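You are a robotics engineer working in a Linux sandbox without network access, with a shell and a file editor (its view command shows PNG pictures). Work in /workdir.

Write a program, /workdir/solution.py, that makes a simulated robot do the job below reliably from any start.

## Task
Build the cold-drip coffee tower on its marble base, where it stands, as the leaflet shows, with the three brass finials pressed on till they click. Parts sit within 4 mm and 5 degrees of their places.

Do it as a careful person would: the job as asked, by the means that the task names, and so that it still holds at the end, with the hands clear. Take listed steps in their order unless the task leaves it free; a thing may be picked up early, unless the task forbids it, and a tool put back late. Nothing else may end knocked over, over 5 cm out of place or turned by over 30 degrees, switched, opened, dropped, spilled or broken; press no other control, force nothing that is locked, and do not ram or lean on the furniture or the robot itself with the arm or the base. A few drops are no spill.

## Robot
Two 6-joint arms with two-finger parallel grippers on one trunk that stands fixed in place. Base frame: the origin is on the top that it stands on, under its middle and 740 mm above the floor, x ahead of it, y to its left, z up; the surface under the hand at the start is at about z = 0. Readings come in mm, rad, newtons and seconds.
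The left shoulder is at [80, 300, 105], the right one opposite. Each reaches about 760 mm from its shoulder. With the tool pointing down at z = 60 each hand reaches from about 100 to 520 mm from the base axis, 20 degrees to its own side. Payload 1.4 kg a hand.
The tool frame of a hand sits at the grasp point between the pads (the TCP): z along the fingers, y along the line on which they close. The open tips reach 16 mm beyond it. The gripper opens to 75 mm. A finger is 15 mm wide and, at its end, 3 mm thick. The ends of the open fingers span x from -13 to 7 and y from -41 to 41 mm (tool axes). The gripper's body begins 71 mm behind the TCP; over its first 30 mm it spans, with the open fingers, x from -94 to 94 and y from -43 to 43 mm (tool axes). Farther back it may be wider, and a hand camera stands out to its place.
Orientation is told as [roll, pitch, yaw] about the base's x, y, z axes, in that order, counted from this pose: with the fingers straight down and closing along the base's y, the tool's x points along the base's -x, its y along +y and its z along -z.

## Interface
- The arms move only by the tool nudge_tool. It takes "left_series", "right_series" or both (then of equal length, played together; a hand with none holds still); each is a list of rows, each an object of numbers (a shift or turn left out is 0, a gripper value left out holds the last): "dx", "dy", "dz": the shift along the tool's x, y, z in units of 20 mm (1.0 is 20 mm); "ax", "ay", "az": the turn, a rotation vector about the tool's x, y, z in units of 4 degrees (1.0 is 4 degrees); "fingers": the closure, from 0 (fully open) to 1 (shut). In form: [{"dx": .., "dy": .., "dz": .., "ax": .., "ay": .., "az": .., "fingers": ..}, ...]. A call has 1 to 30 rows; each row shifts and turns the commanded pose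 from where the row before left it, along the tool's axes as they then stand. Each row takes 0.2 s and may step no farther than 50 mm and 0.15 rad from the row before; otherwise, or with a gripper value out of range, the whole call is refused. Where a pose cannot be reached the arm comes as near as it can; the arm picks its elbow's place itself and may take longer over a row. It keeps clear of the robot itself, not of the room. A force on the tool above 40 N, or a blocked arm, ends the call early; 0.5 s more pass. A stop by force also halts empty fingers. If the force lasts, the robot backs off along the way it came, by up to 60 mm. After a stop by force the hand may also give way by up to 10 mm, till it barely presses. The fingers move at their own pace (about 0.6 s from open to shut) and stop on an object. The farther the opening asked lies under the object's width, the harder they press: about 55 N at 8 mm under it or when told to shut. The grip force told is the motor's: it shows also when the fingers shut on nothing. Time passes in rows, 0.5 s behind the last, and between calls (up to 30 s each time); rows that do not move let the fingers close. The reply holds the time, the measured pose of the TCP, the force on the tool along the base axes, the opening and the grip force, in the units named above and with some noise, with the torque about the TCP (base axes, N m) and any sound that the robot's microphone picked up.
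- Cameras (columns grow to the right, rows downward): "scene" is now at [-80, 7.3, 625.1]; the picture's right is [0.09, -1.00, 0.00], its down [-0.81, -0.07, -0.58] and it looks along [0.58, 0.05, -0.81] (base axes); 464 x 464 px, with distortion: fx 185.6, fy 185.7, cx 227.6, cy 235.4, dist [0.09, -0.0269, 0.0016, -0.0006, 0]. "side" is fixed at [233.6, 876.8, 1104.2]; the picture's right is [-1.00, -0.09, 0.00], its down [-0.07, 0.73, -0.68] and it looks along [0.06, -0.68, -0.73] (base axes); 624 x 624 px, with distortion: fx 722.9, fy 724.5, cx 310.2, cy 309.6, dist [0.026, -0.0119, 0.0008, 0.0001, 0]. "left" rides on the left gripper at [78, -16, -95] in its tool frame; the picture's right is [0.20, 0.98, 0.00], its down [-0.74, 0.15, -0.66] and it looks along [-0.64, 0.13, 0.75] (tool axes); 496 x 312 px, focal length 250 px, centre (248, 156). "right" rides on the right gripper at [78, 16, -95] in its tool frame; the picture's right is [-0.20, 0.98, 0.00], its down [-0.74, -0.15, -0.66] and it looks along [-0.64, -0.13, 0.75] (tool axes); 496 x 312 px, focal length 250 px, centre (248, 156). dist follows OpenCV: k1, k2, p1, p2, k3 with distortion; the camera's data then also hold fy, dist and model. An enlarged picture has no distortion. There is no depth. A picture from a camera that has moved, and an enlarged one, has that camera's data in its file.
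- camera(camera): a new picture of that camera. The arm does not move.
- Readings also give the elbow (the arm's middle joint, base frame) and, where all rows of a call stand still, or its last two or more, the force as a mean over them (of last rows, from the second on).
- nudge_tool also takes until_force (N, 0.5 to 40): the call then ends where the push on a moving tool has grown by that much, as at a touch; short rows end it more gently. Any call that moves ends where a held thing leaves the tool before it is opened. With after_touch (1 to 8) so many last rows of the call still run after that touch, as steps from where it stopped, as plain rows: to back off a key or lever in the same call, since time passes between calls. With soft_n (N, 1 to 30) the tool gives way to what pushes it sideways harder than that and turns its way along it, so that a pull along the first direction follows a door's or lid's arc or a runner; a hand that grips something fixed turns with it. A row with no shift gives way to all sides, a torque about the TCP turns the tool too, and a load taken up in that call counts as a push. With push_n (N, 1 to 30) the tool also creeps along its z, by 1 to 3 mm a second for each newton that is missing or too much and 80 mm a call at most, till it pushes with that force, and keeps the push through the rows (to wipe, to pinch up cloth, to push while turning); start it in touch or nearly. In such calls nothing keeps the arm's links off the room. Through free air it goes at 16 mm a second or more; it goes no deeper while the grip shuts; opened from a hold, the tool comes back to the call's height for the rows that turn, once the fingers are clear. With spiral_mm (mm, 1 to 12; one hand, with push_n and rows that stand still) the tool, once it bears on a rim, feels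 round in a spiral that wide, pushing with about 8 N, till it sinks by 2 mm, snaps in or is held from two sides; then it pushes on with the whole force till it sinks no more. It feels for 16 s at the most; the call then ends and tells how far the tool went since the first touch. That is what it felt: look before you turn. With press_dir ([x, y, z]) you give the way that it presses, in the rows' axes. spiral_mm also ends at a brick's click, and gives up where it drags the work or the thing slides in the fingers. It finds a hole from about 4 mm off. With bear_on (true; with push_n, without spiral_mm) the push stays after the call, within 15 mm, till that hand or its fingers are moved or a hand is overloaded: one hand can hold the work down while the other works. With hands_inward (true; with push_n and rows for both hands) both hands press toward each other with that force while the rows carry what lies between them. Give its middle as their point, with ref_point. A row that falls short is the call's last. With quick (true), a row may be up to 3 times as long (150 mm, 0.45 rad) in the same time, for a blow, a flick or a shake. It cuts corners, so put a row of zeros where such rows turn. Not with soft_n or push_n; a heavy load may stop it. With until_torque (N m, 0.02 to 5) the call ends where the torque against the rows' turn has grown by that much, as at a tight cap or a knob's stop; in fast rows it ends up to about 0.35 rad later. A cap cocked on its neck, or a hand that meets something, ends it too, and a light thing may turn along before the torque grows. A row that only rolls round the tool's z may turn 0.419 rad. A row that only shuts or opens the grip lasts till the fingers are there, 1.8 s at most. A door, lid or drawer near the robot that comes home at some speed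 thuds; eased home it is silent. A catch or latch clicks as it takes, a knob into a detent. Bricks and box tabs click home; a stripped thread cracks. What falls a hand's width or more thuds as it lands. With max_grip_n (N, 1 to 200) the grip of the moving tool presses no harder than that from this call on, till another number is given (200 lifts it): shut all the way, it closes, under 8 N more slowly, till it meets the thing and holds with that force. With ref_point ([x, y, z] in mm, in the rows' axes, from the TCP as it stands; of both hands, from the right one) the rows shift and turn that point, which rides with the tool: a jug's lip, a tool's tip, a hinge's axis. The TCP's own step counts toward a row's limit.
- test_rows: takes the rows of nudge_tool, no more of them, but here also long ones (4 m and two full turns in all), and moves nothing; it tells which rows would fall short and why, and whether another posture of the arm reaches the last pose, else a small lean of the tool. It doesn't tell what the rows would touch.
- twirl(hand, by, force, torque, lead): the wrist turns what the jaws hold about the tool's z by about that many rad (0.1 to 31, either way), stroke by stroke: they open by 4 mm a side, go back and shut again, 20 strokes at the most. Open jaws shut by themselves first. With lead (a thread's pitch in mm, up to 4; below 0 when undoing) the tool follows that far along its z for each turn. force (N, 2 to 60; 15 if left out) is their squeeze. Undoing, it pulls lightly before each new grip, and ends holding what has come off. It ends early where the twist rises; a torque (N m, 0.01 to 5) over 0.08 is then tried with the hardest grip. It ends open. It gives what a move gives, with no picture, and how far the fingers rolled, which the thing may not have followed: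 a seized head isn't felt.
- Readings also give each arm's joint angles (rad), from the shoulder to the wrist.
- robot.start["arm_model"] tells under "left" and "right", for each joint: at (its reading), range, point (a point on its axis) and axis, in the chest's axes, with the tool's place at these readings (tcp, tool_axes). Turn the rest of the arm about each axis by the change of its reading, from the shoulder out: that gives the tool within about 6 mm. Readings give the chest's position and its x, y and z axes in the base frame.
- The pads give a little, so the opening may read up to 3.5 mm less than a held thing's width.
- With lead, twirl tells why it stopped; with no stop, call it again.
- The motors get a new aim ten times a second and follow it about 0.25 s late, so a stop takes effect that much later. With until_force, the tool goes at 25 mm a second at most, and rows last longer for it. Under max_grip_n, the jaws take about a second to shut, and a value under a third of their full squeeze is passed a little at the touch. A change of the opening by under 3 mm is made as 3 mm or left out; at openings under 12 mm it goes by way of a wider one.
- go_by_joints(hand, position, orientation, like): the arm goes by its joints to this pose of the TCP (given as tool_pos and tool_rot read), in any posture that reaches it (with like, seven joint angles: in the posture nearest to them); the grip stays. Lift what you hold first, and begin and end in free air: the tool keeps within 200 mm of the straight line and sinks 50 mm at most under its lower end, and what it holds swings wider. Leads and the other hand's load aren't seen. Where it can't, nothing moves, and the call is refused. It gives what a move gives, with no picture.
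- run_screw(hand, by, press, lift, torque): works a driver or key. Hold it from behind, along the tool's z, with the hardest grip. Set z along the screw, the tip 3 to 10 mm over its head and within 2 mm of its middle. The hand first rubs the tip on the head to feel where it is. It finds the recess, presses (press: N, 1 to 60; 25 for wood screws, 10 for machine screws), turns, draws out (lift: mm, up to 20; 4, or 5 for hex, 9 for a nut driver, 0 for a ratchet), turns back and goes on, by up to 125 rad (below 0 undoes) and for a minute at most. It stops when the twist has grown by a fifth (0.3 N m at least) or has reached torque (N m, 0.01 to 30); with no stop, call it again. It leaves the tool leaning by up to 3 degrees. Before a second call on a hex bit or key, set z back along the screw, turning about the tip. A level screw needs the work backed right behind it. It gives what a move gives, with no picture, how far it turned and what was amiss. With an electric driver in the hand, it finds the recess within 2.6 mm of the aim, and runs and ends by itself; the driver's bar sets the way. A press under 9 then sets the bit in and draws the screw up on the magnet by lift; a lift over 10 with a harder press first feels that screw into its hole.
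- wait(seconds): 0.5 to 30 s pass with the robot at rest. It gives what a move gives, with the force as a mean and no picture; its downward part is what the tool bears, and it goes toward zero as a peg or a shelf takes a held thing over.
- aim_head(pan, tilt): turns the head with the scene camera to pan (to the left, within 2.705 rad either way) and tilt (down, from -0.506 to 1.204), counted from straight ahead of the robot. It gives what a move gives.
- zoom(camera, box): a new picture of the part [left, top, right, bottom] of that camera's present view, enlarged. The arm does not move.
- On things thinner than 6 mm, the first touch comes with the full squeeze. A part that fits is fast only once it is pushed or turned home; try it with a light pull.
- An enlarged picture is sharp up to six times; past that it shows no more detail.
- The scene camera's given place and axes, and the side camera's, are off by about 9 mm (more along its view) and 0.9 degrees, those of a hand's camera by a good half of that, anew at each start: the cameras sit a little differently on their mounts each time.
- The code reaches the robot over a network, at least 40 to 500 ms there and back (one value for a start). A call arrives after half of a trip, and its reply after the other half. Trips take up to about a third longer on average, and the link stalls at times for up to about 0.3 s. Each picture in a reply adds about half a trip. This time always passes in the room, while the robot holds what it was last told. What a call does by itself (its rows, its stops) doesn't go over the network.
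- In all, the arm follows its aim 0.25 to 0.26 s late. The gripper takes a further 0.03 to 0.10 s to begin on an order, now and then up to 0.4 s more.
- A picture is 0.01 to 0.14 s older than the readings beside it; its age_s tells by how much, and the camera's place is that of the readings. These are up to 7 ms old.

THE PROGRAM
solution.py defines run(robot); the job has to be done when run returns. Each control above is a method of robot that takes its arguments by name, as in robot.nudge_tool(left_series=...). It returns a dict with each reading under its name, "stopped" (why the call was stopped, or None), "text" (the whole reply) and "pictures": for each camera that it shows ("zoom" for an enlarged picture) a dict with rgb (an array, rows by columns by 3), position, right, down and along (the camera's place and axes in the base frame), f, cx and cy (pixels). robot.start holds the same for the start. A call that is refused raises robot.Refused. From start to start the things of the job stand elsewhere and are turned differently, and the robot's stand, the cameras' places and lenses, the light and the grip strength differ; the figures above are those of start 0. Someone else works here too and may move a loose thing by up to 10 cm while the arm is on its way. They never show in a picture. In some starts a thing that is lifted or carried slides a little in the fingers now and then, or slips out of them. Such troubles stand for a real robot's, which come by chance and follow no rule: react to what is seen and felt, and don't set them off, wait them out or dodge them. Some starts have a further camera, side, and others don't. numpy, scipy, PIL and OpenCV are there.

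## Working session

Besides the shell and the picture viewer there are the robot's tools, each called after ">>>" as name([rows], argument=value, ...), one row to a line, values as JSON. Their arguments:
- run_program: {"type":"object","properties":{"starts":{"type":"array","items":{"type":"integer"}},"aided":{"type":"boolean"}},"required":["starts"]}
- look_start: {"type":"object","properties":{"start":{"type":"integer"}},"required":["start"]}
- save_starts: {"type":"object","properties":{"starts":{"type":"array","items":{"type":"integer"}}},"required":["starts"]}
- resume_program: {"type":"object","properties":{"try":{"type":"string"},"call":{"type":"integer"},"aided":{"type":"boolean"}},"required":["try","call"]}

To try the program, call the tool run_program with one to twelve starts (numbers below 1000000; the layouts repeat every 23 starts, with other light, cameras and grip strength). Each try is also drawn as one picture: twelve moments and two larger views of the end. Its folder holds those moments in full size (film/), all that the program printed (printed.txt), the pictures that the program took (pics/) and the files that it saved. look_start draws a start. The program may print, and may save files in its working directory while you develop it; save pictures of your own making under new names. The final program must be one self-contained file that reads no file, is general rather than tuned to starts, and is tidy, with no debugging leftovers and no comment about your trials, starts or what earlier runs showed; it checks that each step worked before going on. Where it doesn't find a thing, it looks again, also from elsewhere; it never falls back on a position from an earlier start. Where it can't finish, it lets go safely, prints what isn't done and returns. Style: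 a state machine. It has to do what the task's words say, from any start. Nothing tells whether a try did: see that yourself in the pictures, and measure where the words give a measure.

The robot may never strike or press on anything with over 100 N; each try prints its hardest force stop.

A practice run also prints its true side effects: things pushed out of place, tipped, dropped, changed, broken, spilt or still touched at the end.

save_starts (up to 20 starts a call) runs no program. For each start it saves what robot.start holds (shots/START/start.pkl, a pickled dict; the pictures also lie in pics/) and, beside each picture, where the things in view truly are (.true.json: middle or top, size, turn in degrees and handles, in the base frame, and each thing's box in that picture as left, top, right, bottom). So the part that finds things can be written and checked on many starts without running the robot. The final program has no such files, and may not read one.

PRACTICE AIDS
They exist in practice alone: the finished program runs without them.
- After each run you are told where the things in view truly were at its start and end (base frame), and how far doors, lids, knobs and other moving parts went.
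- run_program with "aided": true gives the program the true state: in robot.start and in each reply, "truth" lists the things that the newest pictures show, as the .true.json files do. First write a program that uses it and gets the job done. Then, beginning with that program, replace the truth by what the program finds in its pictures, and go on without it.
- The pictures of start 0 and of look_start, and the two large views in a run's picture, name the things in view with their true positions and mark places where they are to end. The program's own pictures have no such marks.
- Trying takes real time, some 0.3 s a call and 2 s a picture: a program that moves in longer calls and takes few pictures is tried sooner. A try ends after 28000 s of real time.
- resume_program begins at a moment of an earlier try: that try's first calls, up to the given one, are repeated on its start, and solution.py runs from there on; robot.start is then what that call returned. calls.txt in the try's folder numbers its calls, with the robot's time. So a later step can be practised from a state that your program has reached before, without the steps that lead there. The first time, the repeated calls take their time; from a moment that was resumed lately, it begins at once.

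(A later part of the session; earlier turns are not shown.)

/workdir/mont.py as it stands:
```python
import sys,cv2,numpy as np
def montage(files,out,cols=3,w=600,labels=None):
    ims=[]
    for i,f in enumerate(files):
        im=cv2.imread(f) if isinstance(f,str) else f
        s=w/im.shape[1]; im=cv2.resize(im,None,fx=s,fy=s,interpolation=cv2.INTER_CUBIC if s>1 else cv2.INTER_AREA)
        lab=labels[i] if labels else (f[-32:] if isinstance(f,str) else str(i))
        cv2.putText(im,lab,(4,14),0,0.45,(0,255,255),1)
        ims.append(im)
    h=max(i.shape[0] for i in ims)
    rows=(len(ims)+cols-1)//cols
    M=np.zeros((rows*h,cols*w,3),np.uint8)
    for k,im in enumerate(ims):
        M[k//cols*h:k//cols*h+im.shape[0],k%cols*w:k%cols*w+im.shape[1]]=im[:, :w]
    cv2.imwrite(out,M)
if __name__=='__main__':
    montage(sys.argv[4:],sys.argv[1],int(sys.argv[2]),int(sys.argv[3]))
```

>>> run_program(starts=[121,144,167,118,122,136,119,124,133,115,116,130])

```text
start 121: the program ran to its end; ended at 954 s after 433 calls; force stops 0; side effects: none; picture: runs/027_start121/film.png
truly, at the start (base frame, mm): long post middle [308.0, 142.0, 79.0], turned -90.0 degrees; short post middle [308.0, -142.0, 71.0], turned -90.0 degrees; long post middle [362.0, 142.0, 79.0], turned -90.0 degrees; short post middle [362.0, -142.0, 71.0], turned -90.0 degrees; long post middle [416.0, 142.0, 79.0], turned -90.0 degrees; short post middle [416.0, -142.0, 71.0], turned -90.0 degrees; round shelf middle [360.0, 272.0, 25.0], turned -90.0 degrees; round shelf middle [357.0, -273.0, 25.0], turned -91.0 degrees; carafe middle [508.0, 160.0, 54.0], turned -90.0 degrees; brew cup middle [508.0, 255.0, 59.0], turned -90.0 degrees; water tank middle [479.0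, -265.0, 36.0], turned -16.0 degrees; filter disc middle [504.0, 365.0, 32.0], turned 6.0 degrees; drip screen middle [508.0, -338.0, 19.0], turned -90.0 degrees; tank lid middle [574.0, -236.0, 21.0], turned 169.0 degrees; brass finial middle [301.0, 56.0, 21.0], turned 90.0 degrees; brass finial middle [250.0, 24.0, 11.0], turned 39.0 degrees
truly, at the end (base frame, mm): long post middle [493.0, 1.0, 99.0], turned -91.0 degrees; short post middle [308.0, -142.0, 71.0], turned -90.0 degrees; long post middle [198.0, -187.0, 10.0], turned -169.0 degrees; short post middle [362.0, -142.0, 71.0], turned -90.0 degrees; long post middle [416.0, 142.0, 79.0], turned -90.0 degrees; short post middle [416.0, -142.0, 71.0], turned -90.0 degrees; round shelf middle [360.0, 272.0, 25.0], turned -90.0 degrees; round shelf middle [357.0, -273.0, 25.0], turned -91.0 degrees; carafe middle [431.0, -1.0, 74.0], turned -61.0 degrees; brew cup middle [508.0, 255.0, 59.0], turned -90.0 degrees; water tank middle [480.0, -265.0, 36.0], turned -16.0 degrees; filter disc middle [504.0, 365.0, 32.0], turned 6.0 degrees; drip screen middle [508.0, -338.0, 19.0], turned -90.0 degrees; tank lid middle [575.0, -236.0, 21.0], turned 169.0 degrees; brass finial middle [301.0, 56.0, 21.0], turned 90.0 degrees; brass finial middle [250.0, 24.0, 11.0], turned 39.0 degrees
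long post 3: the part is not in its place
long post 3: the part is not in its place
long post 3: the part is not in its place
long post 3: the part is not in its place
long post 3: what is to bear the part is not as it was
long post 3: what is to bear the part is not as it was
long post 3: what is to bear the part is not as it was
long post 3: what is to bear the part is not as it was
long post 3: what is to bear the part is not as it was
long post 3: what is to bear the part is not as it was
Not done: long post 3, long post 2, lower shelf, brew cup, filter disc, drip screen, short post 1, short post 2, short post 3, upper shelf, finial 1, finial 2, finial 3, water tank, lid

start 144: the program ran to its end; ended at 1485 s after 819 calls; force stops 0; side effects: none; picture: runs/027_start144/film.png
truly, at the start (base frame, mm): long post middle [308.0, 142.0, 79.0], turned -90.0 degrees; short post middle [308.0, -142.0, 71.0], turned -90.0 degrees; long post middle [362.0, 142.0, 79.0], turned -90.0 degrees; short post middle [362.0, -142.0, 71.0], turned -90.0 degrees; long post middle [416.0, 142.0, 79.0], turned -90.0 degrees; short post middle [416.0, -142.0, 71.0], turned -90.0 degrees; round shelf middle [360.0, 272.0, 25.0], turned -90.0 degrees; round shelf middle [357.0, -273.0, 25.0], turned -91.0 degrees; carafe middle [508.0, 160.0, 54.0], turned -90.0 degrees; brew cup middle [508.0, 255.0, 59.0], turned -90.0 degrees; water tank middle [479.0, -265.0, 36.0], turned -16.0 degrees; filter disc middle [504.0, 365.0, 32.0], turned 6.0 degrees; drip screen middle [508.0, -338.0, 19.0], turned -90.0 degrees; tank lid middle [574.0, -236.0, 21.0], turned 169.0 degrees; brass finial middle [301.0, 56.0, 21.0], turned 90.0 degrees; brass finial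 middle [250.0, 24.0, 11.0], turned 39.0 degrees
truly, at the end (base frame, mm): long post middle [492.0, 0.0, 99.0], turned -90.0 degrees; short post middle [492.0, 0.0, 221.0], turned -75.0 degrees; long post middle [399.0, -54.0, 99.0], turned -89.0 degrees; short post middle [399.0, 54.0, 221.0], turned -90.0 degrees; long post middle [399.0, 54.0, 99.0], turned -119.0 degrees; short post middle [400.0, -54.0, 221.0], turned -67.0 degrees; round shelf middle [430.0, 0.0, 153.0], turned -90.0 degrees; round shelf middle [430.0, 0.0, 268.0], turned -90.0 degrees; carafe middle [430.0, -2.0, 74.0], turned -61.0 degrees; brew cup middle [430.0, -1.0, 171.0], turned -141.0 degrees; water tank middle [430.0, 0.0, 295.0], turned 159.0 degrees; filter disc middle [429.0, -2.0, 186.0], turned -38.0 degrees; drip screen middle [430.0, 0.0, 222.0], turned 0.0 degrees; tank lid middle [430.0, -1.0, 359.0], turned -147.0 degrees; brass finial middle [398.0, 54.0, 286.0], turned 105.0 degrees; brass finial middle [400.0, -54.0, 286.0], turned 161.0 degrees
lower shelf: the left arm was stopped on its way
lower shelf: the part has slipped out of the fingers
drip screen: no grasp serves
drip screen: no grasp serves
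The tower is built.

start 167: the program ran to its end; ended at 1481 s after 841 calls; force stops 0; side effects: none; picture: runs/027_start167/film.png
truly, at the start (base frame, mm): long post middle [308.0, 142.0, 79.0], turned -90.0 degrees; short post middle [308.0, -142.0, 71.0], turned -90.0 degrees; long post middle [362.0, 142.0, 79.0], turned -90.0 degrees; short post middle [362.0, -142.0, 71.0], turned -90.0 degrees; long post middle [416.0, 142.0, 79.0], turned -90.0 degrees; short post middle [416.0, -142.0, 71.0], turned -90.0 degrees; round shelf middle [360.0, 272.0, 25.0], turned -90.0 degrees; round shelf middle [357.0, -273.0, 25.0], turned -91.0 degrees; carafe middle [508.0, 160.0, 54.0], turned -90.0 degrees; brew cup middle [508.0, 255.0, 59.0], turned -90.0 degrees; water tank middle [479.0, -265.0, 36.0], turned -16.0 degrees; filter disc middle [504.0, 365.0, 32.0], turned 6.0 degrees; drip screen middle [508.0, -338.0, 19.0], turned -90.0 degrees; tank lid middle [574.0, -236.0, 21.0], turned 169.0 degrees; brass finial middle [301.0, 56.0, 21.0], turned 90.0 degrees; brass finial middle [250.0, 24.0, 11.0], turned 39.0 degrees
truly, at the end (base frame, mm): long post middle [492.0, 0.0, 99.0], turned -90.0 degrees; short post middle [492.0, 0.0, 221.0], turned -75.0 degrees; long post middle [399.0, -54.0, 99.0], turned -89.0 degrees; short post middle [398.0, 53.0, 221.0], turned -90.0 degrees; long post middle [399.0, 54.0, 99.0], turned -120.0 degrees; short post middle [399.0, -54.0, 221.0], turned -73.0 degrees; round shelf middle [429.0, 0.0, 268.0], turned -90.0 degrees; round shelf middle [429.0, 0.0, 153.0], turned -90.0 degrees; carafe middle [429.0, -1.0, 74.0], turned -61.0 degrees; brew cup middle [429.0, -2.0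, 171.0], turned -134.0 degrees; water tank middle [429.0, -1.0, 295.0], turned -178.0 degrees; filter disc middle [429.0, -3.0, 186.0], turned -24.0 degrees; drip screen middle [429.0, -1.0, 222.0], turned 0.0 degrees; tank lid middle [429.0, 0.0, 359.0], turned -145.0 degrees; brass finial middle [398.0, 53.0, 286.0], turned 105.0 degrees; brass finial middle [399.0, -54.0, 286.0], turned 163.0 degrees
The tower is built.

start 118: the program ran to its end; ended at 1707 s after 835 calls; force stops 0; side effects: none; picture: runs/027_start118/film.png
truly, at the start (base frame, mm): long post middle [308.0, 142.0, 79.0], turned -90.0 degrees; short post middle [308.0, -142.0, 71.0], turned -90.0 degrees; long post middle [362.0, 142.0, 79.0], turned -90.0 degrees; short post middle [362.0, -142.0, 71.0], turned -90.0 degrees; long post middle [416.0, 142.0, 79.0], turned -90.0 degrees; short post middle [416.0, -142.0, 71.0], turned -90.0 degrees; round shelf middle [360.0, 272.0, 25.0], turned -90.0 degrees; round shelf middle [360.0, -272.0, 25.0], turned -90.0 degrees; carafe middle [486.0, 168.0, 54.0], turned -180.0 degrees; brew cup middle [504.0, 334.0, 53.0], turned 17.0 degrees; water tank middle [508.0, -160.0, 68.0], turned -90.0 degrees; filter disc middle [572.0, 52.0, 29.0], turned -91.0 degrees; drip screen middle [486.0, -333.0, 19.0], turned -85.0 degrees; tank lid middle [532.0, -243.0, 25.0], turned 109.0 degrees; brass finial middle [242.0, 67.0, 11.0], turned 179.0 degrees; brass finial middle [236.0, 131.0, 11.0], turned -71.0 degrees
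truly, at the end (base frame, mm): long post middle [492.0, 0.0, 99.0], turned -90.0 degrees; short post middle [492.0, 0.0, 221.0], turned -60.0 degrees; long post middle [399.0, -54.0, 99.0], turned -89.0 degrees; short post middle [399.0, 53.0, 221.0], turned -90.0 degrees; long post middle [399.0, 54.0, 99.0], turned -125.0 degrees; short post middle [399.0, -54.0, 221.0], turned -60.0 degrees; round shelf middle [430.0, -1.0, 153.0], turned -90.0 degrees; round shelf middle [429.0, 0.0, 268.0], turned -90.0 degrees; carafe middle [430.0, -2.0, 74.0], turned -145.0 degrees; brew cup middle [429.0, -1.0, 171.0], turned -121.0 degrees; water tank middle [430.0, 0.0, 295.0], turned -61.0 degrees; filter disc middle [429.0, -2.0, 186.0], turned -79.0 degrees; drip screen middle [430.0, -1.0, 222.0], turned 21.0 degrees; tank lid middle [429.0, 0.0, 359.0], turned -168.0 degrees; brass finial middle [399.0, 53.0, 286.0], turned 116.0 degrees; brass finial middle [399.0, -54.0, 286.0], turned -106.0 degrees
brew cup: the left arm was stopped on its way
brew cup: the part has slipped out of the fingers
lid: the right arm was stopped on its way
lid: the part has slipped out of the fingers
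The tower is built.

start 122: the program ran to its end; ended at 1471 s after 820 calls; force stops 0; side effects: none; picture: runs/027_start122/film.png
truly, at the start (base frame, mm): long post middle [308.0, 142.0, 79.0], turned -90.0 degrees; short post middle [308.0, -142.0, 71.0], turned -90.0 degrees; long post middle [362.0, 142.0, 79.0], turned -90.0 degrees; short post middle [362.0, -142.0, 71.0], turned -90.0 degrees; long post middle [416.0, 142.0, 79.0], turned -90.0 degrees; short post middle [416.0, -142.0, 71.0], turned -90.0 degrees; round shelf middle [360.0, 272.0, 25.0], turned -90.0 degrees; round shelf middle [360.0, -272.0, 25.0], turned -90.0 degrees; carafe middle [508.0, 160.0, 54.0], turned -90.0 degrees; brew cup middle [564.0, 65.0, 45.0], turned 171.0 degrees; water tank middle [508.0, -160.0, 68.0], turned -90.0 degrees; filter disc middle [552.0, 342.0, 32.0], turned -60.0 degrees; drip screen middle [508.0, -338.0, 19.0], turned -90.0 degrees; tank lid middle [494.0, -253.0, 25.0], turned 25.0 degrees; brass finial middle [224.0, 183.0, 11.0], turned -13.0 degrees; brass finial middle [239.0, 2.0, 11.0], turned -175.0 degrees
truly, at the end (base frame, mm): long post middle [492.0, 0.0, 99.0], turned -90.0 degrees; short post middle [492.0, 0.0, 221.0], turned -75.0 degrees; long post middle [399.0, -54.0, 99.0], turned -146.0 degrees; short post middle [399.0, 53.0, 221.0], turned -90.0 degrees; long post middle [399.0, 54.0, 99.0], turned -122.0 degrees; short post middle [398.0, -54.0, 221.0], turned -61.0 degrees; round shelf middle [429.0, 0.0, 153.0], turned -90.0 degrees; round shelf middle [429.0, 0.0, 268.0], turned -90.0 degrees; carafe middle [429.0, 0.0, 74.0], turned -61.0 degrees; brew cup middle [429.0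, -1.0, 171.0], turned -173.0 degrees; water tank middle [429.0, 1.0, 295.0], turned -58.0 degrees; filter disc middle [430.0, 0.0, 186.0], turned -105.0 degrees; drip screen middle [429.0, -1.0, 222.0], turned 15.0 degrees; tank lid middle [429.0, 1.0, 359.0], turned 56.0 degrees; brass finial middle [398.0, -54.0, 286.0], turned -177.0 degrees; brass finial middle [399.0, 54.0, 286.0], turned 121.0 degrees
brew cup: the part does not go into its place
The tower is built.

start 136: the program ran to its end; ended at 1550 s after 834 calls; force stops 0; side effects: none; picture: runs/027_start136/film.png
truly, at the start (base frame, mm): long post middle [258.0, 242.0, 79.0], turned -90.0 degrees; short post middle [258.0, -42.0, 71.0], turned -90.0 degrees; long post middle [324.0, 234.0, 79.0], turned -89.0 degrees; short post middle [312.0, -42.0, 71.0], turned -90.0 degrees; long post middle [366.0, 242.0, 79.0], turned -90.0 degrees; short post middle [366.0, -42.0, 71.0], turned -90.0 degrees; round shelf middle [310.0, 372.0, 25.0], turned -90.0 degrees; round shelf middle [310.0, -172.0, 25.0], turned -90.0 degrees; carafe middle [458.0, 260.0, 54.0], turned -90.0 degrees; brew cup middle [511.0, 394.0, 45.0], turned -155.0 degrees; water tank middle [458.0, -60.0, 68.0], turned -90.0 degrees; filter disc middle [498.0, 486.0, 29.0], turned -147.0 degrees; drip screen middle [458.0, -238.0, 19.0], turned -90.0 degrees; tank lid middle [457.0, -149.0, 25.0], turned -90.0 degrees; brass finial middle [200.0, 225.0, 11.0], turned 30.0 degrees; brass finial middle [240.0, 124.0, 19.0], turned -41.0 degrees
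truly, at the end (base frame, mm): long post middle [349.0, 46.0, 99.0], turned -133.0 degrees; short post middle [442.0, 100.0, 221.0], turned -75.0 degrees; long post middle [442.0, 100.0, 99.0], turned -119.0 degrees; short post middle [349.0, 153.0, 221.0], turned -105.0 degrees; long post middle [349.0, 153.0, 99.0], turned -105.0 degrees; short post middle [349.0, 46.0, 221.0], turned -56.0 degrees; round shelf middle [380.0, 100.0, 153.0], turned -90.0 degrees; round shelf middle [379.0, 100.0, 268.0], turned -90.0 degrees; carafe middle [379.0, 99.0, 74.0], turned -60.0 degrees; brew cup middle [381.0, 99.0, 171.0], turned 171.0 degrees; water tank middle [379.0, 100.0, 295.0], turned -46.0 degrees; filter disc middle [380.0, 98.0, 186.0], turned 156.0 degrees; tank lid middle [378.0, 101.0, 359.0], turned -90.0 degrees; brass finial middle [349.0, 46.0, 286.0], turned -154.0 degrees; brass finial middle [442.0, 100.0, 286.0], turned 132.0 degrees; brass finial middle [349.0, 153.0, 286.0], turned -164.0 degrees
The tower is built.

start 119: the program ran to its end; ended at 1698 s after 812 calls; force stops 0; side effects: none; picture: runs/027_start119/film.png
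truly, at the start (base frame, mm): long post middle [258.0, 242.0, 79.0], turned -90.0 degrees; short post middle [258.0, -42.0, 71.0], turned -90.0 degrees; long post middle [324.0, 234.0, 79.0], turned -89.0 degrees; short post middle [312.0, -42.0, 71.0], turned -90.0 degrees; long post middle [366.0, 242.0, 79.0], turned -90.0 degrees; short post middle [366.0, -42.0, 71.0], turned -90.0 degrees; round shelf middle [310.0, 372.0, 25.0], turned -90.0 degrees; round shelf middle [310.0, -172.0, 25.0], turned -90.0 degrees; carafe middle [458.0, 260.0, 54.0], turned -90.0 degrees; brew cup middle [458.0, 355.0, 59.0], turned -90.0 degrees; water tank middle [458.0, -60.0, 68.0], turned -90.0 degrees; filter disc middle [480.0, 457.0, 32.0], turned -29.0 degrees; drip screen middle [458.0, -238.0, 19.0], turned -90.0 degrees; tank lid middle [480.0, -143.0, 25.0], turned 24.0 degrees; brass finial middle [206.0, 270.0, 11.0], turned 10.0 degrees; brass finial middle [183.0, 115.0, 11.0], turned -55.0 degrees
truly, at the end (base frame, mm): long post middle [349.0, 47.0, 99.0], turned -165.0 degrees; short post middle [442.0, 100.0, 221.0], turned -73.0 degrees; long post middle [442.0, 100.0, 99.0], turned -118.0 degrees; short post middle [349.0, 154.0, 221.0], turned -90.0 degrees; long post middle [349.0, 154.0, 99.0], turned -121.0 degrees; short post middle [349.0, 46.0, 221.0], turned -60.0 degrees; round shelf middle [380.0, 100.0, 153.0], turned -90.0 degrees; round shelf middle [379.0, 100.0, 268.0], turned -90.0 degrees; carafe middle [381.0, 99.0, 74.0], turned -63.0 degrees; brew cup middle [381.0, 100.0, 171.0], turned -135.0 degrees; water tank middle [380.0, 100.0, 295.0], turned -59.0 degrees; filter disc middle [380.0, 100.0, 186.0], turned -75.0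 degrees; drip screen middle [380.0, 100.0, 222.0], turned 16.0 degrees; tank lid middle [379.0, 101.0, 359.0], turned 9.0 degrees; brass finial middle [349.0, 46.0, 286.0], turned -154.0 degrees; brass finial middle [442.0, 100.0, 286.0], turned -89.0 degrees
The tower is built.

start 124: the simulator could not run this start; take another

start 133: the program ran to its end; ended at 1740 s after 939 calls; force stops 0; side effects: none; picture: runs/027_start133/film.png
truly, at the start (base frame, mm): long post middle [258.0, 242.0, 79.0], turned -90.0 degrees; short post middle [258.0, -42.0, 71.0], turned -90.0 degrees; long post middle [324.0, 234.0, 79.0], turned -89.0 degrees; short post middle [312.0, -42.0, 71.0], turned -90.0 degrees; long post middle [366.0, 242.0, 79.0], turned -90.0 degrees; short post middle [366.0, -42.0, 71.0], turned -90.0 degrees; round shelf middle [310.0, 372.0, 25.0], turned -90.0 degrees; round shelf middle [310.0, -172.0, 25.0], turned -90.0 degrees; carafe middle [458.0, 260.0, 54.0], turned -90.0 degrees; brew cup middle [458.0, 355.0, 59.0], turned -90.0 degrees; water tank middle [458.0, -60.0, 68.0], turned -90.0 degrees; filter disc middle [472.0, 456.0, 32.0], turned -124.0 degrees; drip screen middle [456.0, -182.0, 19.0], turned -178.0 degrees; tank lid middle [580.0, -151.0, 17.0], turned 132.0 degrees; brass finial middle [180.0, 208.0, 11.0], turned -153.0 degrees; brass finial middle [185.0, 168.0, 11.0], turned 17.0 degrees
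truly, at the end (base frame, mm): long post middle [349.0, 47.0, 99.0], turned -150.0 degrees; short post middle [442.0, 100.0, 221.0], turned -75.0 degrees; long post middle [442.0, 100.0, 99.0], turned -120.0 degrees; short post middle [349.0, 153.0, 221.0], turned -90.0 degrees; long post middle [349.0, 153.0, 99.0], turned -106.0 degrees; round shelf middle [380.0, 100.0, 153.0], turned -90.0 degrees; round shelf middle [380.0, 100.0, 268.0], turned -90.0 degrees; carafe middle [379.0, 99.0, 74.0], turned -120.0 degrees; brew cup middle [381.0, 99.0, 171.0], turned -134.0 degrees; water tank middle [381.0, 100.0, 295.0], turned -57.0 degrees; filter disc middle [381.0, 98.0, 186.0], turned -170.0 degrees; drip screen middle [382.0, 100.0, 222.0], turned -133.0 degrees; tank lid middle [381.0, 99.0, 359.0], turned 117.0 degrees; brass finial middle [442.0, 100.0, 287.0], turned 117.0 degrees; brass finial middle [349.0, 46.0, 286.0], turned -26.0 degrees; brass finial middle [349.0, 153.0, 286.0], turned -165.0 degrees
carafe: the part is not where it was
The tower is built.

start 115: the program ran to its end; ended at 1730 s after 927 calls; force stops 0; side effects: none; picture: runs/027_start115/film.png
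truly, at the start (base frame, mm): long post middle [308.0, 192.0, 79.0], turned -90.0 degrees; short post middle [308.0, -92.0, 71.0], turned -90.0 degrees; long post middle [362.0, 192.0, 79.0], turned -90.0 degrees; short post middle [362.0, -92.0, 71.0], turned -90.0 degrees; long post middle [416.0, 192.0, 79.0], turned -90.0 degrees; short post middle [416.0, -92.0, 71.0], turned -90.0 degrees; round shelf middle [360.0, 322.0, 25.0], turned -90.0 degrees; round shelf middle [360.0, -222.0, 25.0], turned -90.0 degrees; carafe middle [508.0, 210.0, 54.0], turned -90.0 degrees; brew cup middle [508.0, 305.0, 59.0], turned -90.0 degrees; water tank middle [508.0, -110.0, 68.0], turned -90.0 degrees; filter disc middle [494.0, 381.0, 32.0], turned -47.0 degrees; drip screen middle [508.0, -288.0, 19.0], turned -90.0 degrees; tank lid middle [632.0, -222.0, 17.0], turned 76.0 degrees; brass finial middle [237.0, 236.0, 11.0], turned 116.0 degrees; brass finial middle [242.0, 112.0, 11.0], turned 6.0 degrees
truly, at the end (base frame, mm): long post middle [492.0, 50.0, 99.0], turned -90.0 degrees; short post middle [492.0, 50.0, 221.0], turned -75.0 degrees; long post middle [399.0, -4.0, 99.0], turned -120.0 degrees; short post middle [399.0, 103.0, 221.0], turned -88.0 degrees; short post middle [399.0, -4.0, 221.0], turned -60.0 degrees; round shelf middle [430.0, 50.0, 153.0], turned -90.0 degrees; round shelf middle [429.0, 50.0, 268.0], turned -90.0 degrees; carafe middle [431.0, 48.0, 74.0], turned -61.0 degrees; brew cup middle [431.0, 50.0, 171.0], turned -120.0 degrees; water tank middle [430.0, 50.0, 295.0], turned -61.0 degrees; filter disc middle [430.0, 50.0, 186.0], turned -92.0 degrees; drip screen middle [431.0, 51.0, 222.0], turned 15.0 degrees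; tank lid middle [431.0, 50.0, 359.0], turned 76.0 degrees; brass finial middle [399.0, -4.0, 286.0], turned 13.0 degrees; brass finial middle [492.0, 50.0, 286.0], turned 94.0 degrees; brass finial middle [399.0, 103.0, 286.0], turned 93.0 degrees
lower shelf: the left hand was stopped
lower shelf: the part has slipped out of the fingers
upper shelf: the left hand was stopped
upper shelf: the part has slipped out of the fingers
finial 1: the left arm was stopped on its way
finial 1: the part has slipped out of the fingers
finial 3: the fingers have missed the part
The tower is built.

start 116: the program ran to its end; ended at 2157 s after 1005 calls; force stops 0; side effects: none; picture: runs/027_start116/film.png
truly, at the start (base frame, mm): long post middle [308.0, 92.0, 79.0], turned -90.0 degrees; short post middle [308.0, -192.0, 71.0], turned -90.0 degrees; long post middle [362.0, 92.0, 79.0], turned -90.0 degrees; short post middle [362.0, -192.0, 71.0], turned -90.0 degrees; long post middle [416.0, 92.0, 79.0], turned -90.0 degrees; short post middle [416.0, -192.0, 71.0], turned -90.0 degrees; round shelf middle [360.0, 222.0, 25.0], turned -90.0 degrees; round shelf middle [360.0, -322.0, 25.0], turned -90.0 degrees; carafe middle [501.0, 97.0, 54.0], turned -80.0 degrees; brew cup middle [508.0, 205.0, 59.0], turned -90.0 degrees; water tank middle [508.0, -210.0, 68.0], turned -90.0 degrees; filter disc middle [513.0, 329.0, 30.0], turned 81.0 degrees; drip screen middle [508.0, -388.0, 19.0], turned -90.0 degrees; tank lid middle [636.0, -363.0, 17.0], turned 141.0 degrees; brass finial middle [226.0, 83.0, 11.0], turned -128.0 degrees; brass finial middle [252.0, -66.0, 11.0], turned 20.0 degrees
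truly, at the end (base frame, mm): long post middle [492.0, -50.0, 99.0], turned -119.0 degrees; short post middle [492.0, -50.0, 221.0], turned -75.0 degrees; long post middle [399.0, -104.0, 99.0], turned -90.0 degrees; short post middle [399.0, 4.0, 221.0], turned -75.0 degrees; long post middle [399.0, 4.0, 99.0], turned -120.0 degrees; short post middle [399.0, -104.0, 221.0], turned -75.0 degrees; round shelf middle [430.0, -50.0, 268.0], turned -90.0 degrees; round shelf middle [430.0, -50.0, 153.0], turned -90.0 degrees; carafe middle [430.0, -49.0, 74.0], turned -124.0 degrees; brew cup middle [430.0, -50.0, 171.0], turned 123.0 degrees; water tank middle [430.0, -49.0, 295.0], turned -72.0 degrees; filter disc middle [430.0, -49.0, 186.0], turned 14.0 degrees; drip screen middle [430.0, -50.0, 222.0], turned -1.0 degrees; tank lid middle [431.0, -50.0, 359.0], turned 171.0 degrees; brass finial middle [399.0, 4.0, 286.0], turned 169.0 degrees; brass finial middle [399.0, -104.0, 286.0], turned 164.0 degrees
filter disc: the left arm was stopped on its way
filter disc: the part is not where it was
filter disc: what is to bear the part is not as it was
brew cup: the part sits askew
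brew cup: the part is not where it was
short post 2: the part is not in its place
The tower is built.

start 130: the program ran to its end; ended at 1809 s after 877 calls; force stops 0; side effects: none; picture: runs/027_start130/film.png
truly, at the start (base frame, mm): long post middle [308.0, 192.0, 79.0], turned -90.0 degrees; short post middle [308.0, -92.0, 71.0], turned -90.0 degrees; long post middle [362.0, 192.0, 79.0], turned -90.0 degrees; short post middle [362.0, -92.0, 71.0], turned -90.0 degrees; long post middle [416.0, 192.0, 79.0], turned -90.0 degrees; short post middle [416.0, -92.0, 71.0], turned -90.0 degrees; round shelf middle [360.0, 322.0, 25.0], turned -90.0 degrees; round shelf middle [360.0, -222.0, 25.0], turned -90.0 degrees; carafe middle [512.0, 192.0, 54.0], turned 165.0 degrees; brew cup middle [508.0, 305.0, 59.0], turned -90.0 degrees; water tank middle [508.0, -110.0, 68.0], turned -90.0 degrees; filter disc middle [530.0, 417.0, 32.0], turned -163.0 degrees; drip screen middle [489.0, -282.0, 19.0], turned 10.0 degrees; tank lid middle [550.0, -195.0, 25.0], turned -105.0 degrees; brass finial middle [231.0, 278.0, 11.0], turned 129.0 degrees; brass finial middle [267.0, 165.0, 13.0], turned 135.0 degrees
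truly, at the end (base frame, mm): long post middle [492.0, 50.0, 99.0], turned -104.0 degrees; short post middle [492.0, 50.0, 221.0], turned -91.0 degrees; long post middle [399.0, -4.0, 99.0], turned -90.0 degrees; short post middle [399.0, 103.0, 221.0], turned -89.0 degrees; long post middle [399.0, 104.0, 99.0], turned -91.0 degrees; short post middle [400.0, -4.0, 221.0], turned -62.0 degrees; round shelf middle [430.0, 50.0, 153.0], turned -90.0 degrees; round shelf middle [430.0, 50.0, 268.0], turned -90.0 degrees; carafe middle [431.0, 49.0, 74.0], turned -165.0 degrees; brew cup middle [431.0, 48.0, 171.0], turned -116.0 degrees; water tank middle [431.0, 50.0, 295.0], turned -59.0 degrees; drip screen middle [431.0, 47.0, 222.0], turned 115.0 degrees; tank lid middle [432.0, 50.0, 359.0], turned -119.0 degrees; brass finial middle [492.0, 50.0, 286.0], turned 104.0 degrees; brass finial middle [400.0, -4.0, 286.0], turned -101.0 degrees; brass finial middle [399.0, 103.0, 286.0], turned -166.0 degrees
drip screen: no grasp serves
The tower is built.
```

```bash
cd /workdir; cd runs/027_start121; n=$(grep -n "^long post 1" log.txt | head -1 | cut -d: -f1); sed -n "$((n)),$((n+135))p" log.txt | grep -v "steer" | cut -c1-140
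```

```text
long post 1 left cost 1.1 slant 50 from [303. 141.  79.] [0.01 0.   1.  ] rest False
[REACH] t=290 cpu=171 call=126
   v040 l lock 0.78 long:0.85 long:0.80 shelf:0.84 short:0.87 brew:0.76 short:0.86 water:0.64 long:0.87 shelf:0.78 lid:0.80 short:0.86
[GRASP] t=310 cpu=173 call=131
   v041 l lock 0.79 long:0.85
   gap 17.6 for 18.6
   v042 l lock 0.78 long:0.79
   in hand [-0.6 -0.6 -0.2] [ 0.   0.  -0.3] gap 17.6
[CARRY] t=322 cpu=174 call=139
   v043 l lock 0.73 long:0.79
   v044 r lock 0.73 marble:0.71 long:0.88
   offset [ 2.2 -1.  25.2] [-0.3 -1.1  0.2] F [-0.38  0.35 -0.56] doubt 0.57
[SEAT] t=336 cpu=177 call=145
   v045 l lock 0.72 long:0.78
   v046 r lock 0.72 marble:0.70 long:0.87
   offset [-1.2 -0.6 15.3] [-0.1  0.4 -0.1] F [-0.24 -0.12 -0.77] doubt 0.48
   aim 9.2 reads [ 0.5  0.2 10.5] [-0.1 -0.1 -0. ] F [ 0.3 -0.5 -0.3]
   aim 4.2 reads [ 0.9 -0.1  8.9] [-0.2 -0.2 -0. ] F [-0.4  0.5  2.7]
   push 2.5 reads [-1.1  0.6  0.3] [0.2 0.7 0.1] F [ 0.4 -1.   0.1]
   push 2.5 reads [-1.2  0.6 -1.4] [0.1 0.4 0.1] F [ 0.9 -0.2  1.5]
   v047 l lock 0.72 long:0.73
   v048 r lock 0.71 marble:0.67 long:0.87
   offset [ 0.3  0.3 -0.5] [ 0.1 -0.   0.2] F [ 0.33 -0.55 -0.2 ] doubt 0.63
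[RELEASE] t=362 cpu=180 call=161
[CHECK] t=370 cpu=180 call=164
   v049 l lock 0.69 long:0.86
   v050 r lock 0.71 long:0.88 marble:0.68
   offset [-0.2 -0.6  0.3] [-0.3  0.4  0. ] F [ 0.73 -0.38  0.39] doubt 0.42
[CHOOSE] t=371 cpu=182 call=167
long post 3 left cost 0.9 slant 60 from [357. 141.  79.] [ 0.01 -0.    1.  ] rest False
[REACH] t=371 cpu=187 call=167
   v051 l lock 0.75 marble:0.78 long:0.83 long:0.78 short:0.87 brew:0.83 shelf:0.84 water:0.82 short:0.87 shelf:0.84
[GRASP] t=388 cpu=190 call=171
   v052 l lock 0.76 long:0.84
   gap 17.6 for 18.6
   v053 l lock 0.74 long:0.75
   in hand [ 2.4  0.2 -2. ] [-0.   0.4  0.4] gap 17.6
[CARRY] t=402 cpu=191 call=181
   WIDE long post 0.53 0.64 [-15.4   8.5   7. ] [ 2.7  5.9 -0.4] 
   v054 l lock 0.71 marble:0.66 long:0.64
   v055 r lock 0.79 marble:0.74 long:0.68
   offset [-34.5  -6.7  27. ] [ 0.2  8.5 -1.9] F [-3.07 -0.99 -0.23] doubt 0.42
[SEAT] t=416 cpu=193 call=187
   v056 l lock 0.74 long:0.43 marble:0.79
   v057 r lock 0.75 marble:0.68 long:0.39
   offset [-11.5 -19.7  24. ] [-2.7 -0.1 -2.3] F [-3.27 -1.73  0.54] doubt 0.70
   aim 16.2 reads [ -8.4 -20.2  21. ] [-2.8 -0.  -1.9] F [-4.3 -2.9 -0.7]
   push 2.5 reads [-11.4 -16.7  16.6] [-1.6  1.4 -1.4] F [-2.2 -3.3  1.6]
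   push 2.5 reads [-10.2 -16.9  16.2] [-1.8  0.9 -1.1] F [-2.6 -3.1  3. ]
   push 0.75 reads [ -9.1 -15.8  15.3] [-1.2  0.7 -1.2] F [-2.5 -3.1  0.4]
   push 1.5 reads [ -8.3 -10.8   9.7] [-0.1  1.  -0.8] F [-1.1 -2.1  1.2]
   push 1.5 reads [-5.2 -2.8  0.7] [1.4 0.6 0.3] F [-1.1 -1.4  0.5]
   push 1.5 reads [-2.  -3.9 -1.7] [ 0.6 -0.2  0.5] F [-1.4 -2.1  0.4]
   v058 l lock 0.64 marble:0.46 long:0.45
   v059 r lock 0.76 marble:0.67 long:0.40
   offset [-2.  -5.9 -1.4] [ 0.3 -0.6  0.3] F [-1.23 -2.22  0.78] doubt 1.10
   v060 r lock 0.74 marble:0.63 long:0.39
   offset [-2.4 -5.4 -1.9] [ 0.3 -0.5  0.2] F [-1.19 -2.09  0.7 ] doubt 1.86
   v061 r lock 0.71 marble:0.62 long:0.46
   offset [-2.1 -4.6 -2.4] [ 0.4 -0.5  0.3] F [-1.12 -1.66  0.63] doubt 2.39
SETBACK long post 3 the part is not in its place
[RECOVER] t=483 cpu=204 call=213
   v062 l lock 0.69 long:0.44
[CARRY] t=490 cpu=204 call=217
   v063 l lock 0.67 long:0.43 marble:0.79
   v064 r lock 0.74 marble:0.75 long:0.59
   offset [ 0.9  1.8 25.6] [ 0.3 -0.   0. ] F [-0.48  0.46 -0.68] doubt 3.40
   v065 r lock 0.72 marble:0.77 long:0.39
   offset [ 0.9  1.8 25.8] [ 0.3 -0.   0. ] F [-0.11  0.46 -1.  ] doubt 3.40
   v066 r lock 0.77 marble:0.76 long:0.40
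   offset [ 1.   1.4 25.9] [ 0.2 -0.1 -0. ] F [-0.14  0.57 -0.6 ] doubt 3.40
[SEAT] t=524 cpu=210 call=230
   v067 l lock 0.66 long:0.45 marble:0.53
   v068 r lock 0.78 marble:0.77 long:0.40
   offset [ 1.1 -0.4 17.7] [-0.  -0.2  0.1] F [ 0.21  0.14 -0.09] doubt 3.40
   aim 9.3 reads [ 0.2 -0.1  9.4] [-0.1  0.   0. ] F [0.4 0.2 0.3]
   aim 4.3 reads [ 0.4 -0.4  4.8] [-0.1 -0.1  0.1] F [-0.3 -0.2 -0.7]
   aim -3.5 reads [ 1.5 -0.2 -2.1] [-0.4 -0.1  0.1] F [ 0.4  0.5 -1.1]
   v069 l lock 0.61 marble:0.38 long:0.44
   v070 r lock 0.81 marble:0.76 long:0.46
   offset [ 0.7 -0.8 -2.8] [-0.3 -0.2  0. ] F [ 0.21 -0.14  0.22] doubt 3.50
   v071 r lock 0.71 marble:0.63 long:0.70
   offset [  3.6   8.6 -17.3] [-19.8   1.1   0. ] F [0.37 0.07 0.28] doubt 3.25
   v072 r lock 0.76 marble:0.74 long:0.44
   offset [  3.5   8.6 -17.4] [-19.8   1.1   0. ] F [-0.08 -0.28  0.28] doubt 3.58
SETBACK long post 3 the part is not in its place
[RECOVER] t=560 cpu=219 call=248
   v073 l lock 0.7 long:0.47
[CARRY] t=566 cpu=220 call=252
   v074 l lock 0.74 long:0.24
   v075 r lock 0.72 marble:0.63 long:0.54
   offset [ 2.  -0.1 26. ] [-0.1 -0.4  0.5] F [ 0.04 -0.52  0.01] doubt 4.85
   v076 r lock 0.75 marble:0.74 long:0.50
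   offset [ 1.9 -0.3 25.8] [-0.1 -0.5  0.5] F [-0.2  -0.22 -0.39] doubt 4.86
   WIDE long post 0.45 0.73 [-16.7 -17.1  15.7] [ -2.6 -16.1   2. ] 
   v077 r lock 0.73 marble:0.77 long:0.73
   offset [-14.9 -17.3  41.3] [ -2.8 -16.6   2.5] F [ 0.11 -0.15 -0.29] doubt 3.00
[SEAT] t=596 cpu=225 call=265
   v078 l lock 0.71 long:0.33 marble:0.35
   v079 r lock 0.72 marble:0.75 long:0.42
   offset [-0.2 -0.7 17.4] [-0.2  0.1 -0.2] F [-0.5   0.59 -0.58] doubt 3.25
```

```bash
cd /workdir && python mont.py v/m1.png 3 600 runs/027_start121/v0{52,53,54,55,56,57,58,59,63,64,71,77}.jpg; sed -n '/call=171/,/call=187/p' runs/027_start121/log.txt | cut -c1-120 | head -24
```

```text
[GRASP] t=388 cpu=190 call=171
   steer [ 3.6 -1.6  2.8] [-0.3 -0.2 -0.1]
   steer [-1.   0.5 -2.8] [-0.   0.3 -0.2]
   steer [ 16.8  -9.9 -15.1] [-0.   0.3 -0.2]
   v052 l lock 0.76 long:0.84
   steer [10.6 -6.9 -8.7] [ 0.1 -0.1  0.2]
   steer [ 1.4 -0.1  1.1] [-0.2 -0.4  0.3]
   steer [ 0.4 -0.7  0.5] [-0.1 -0.1 -0. ]
   gap 17.6 for 18.6
   steer [ 0.  0. 25.] [0. 0. 0.]
   steer [ 1.2 -1.2  5. ] [-0.5 -0.8 -0.1]
   v053 l lock 0.74 long:0.75
   in hand [ 2.4  0.2 -2. ] [-0.   0.4  0.4] gap 17.6
[CARRY] t=402 cpu=191 call=181
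   WIDE long post 0.53 0.64 [-15.4   8.5   7. ] [ 2.7  5.9 -0.4] 
   v054 l lock 0.71 marble:0.66 long:0.64
   v055 r lock 0.79 marble:0.74 long:0.68
   offset [-34.5  -6.7  27. ] [ 0.2  8.5 -1.9] F [-3.07 -0.99 -0.23] doubt 0.42
[SEAT] t=416 cpu=193 call=187
```

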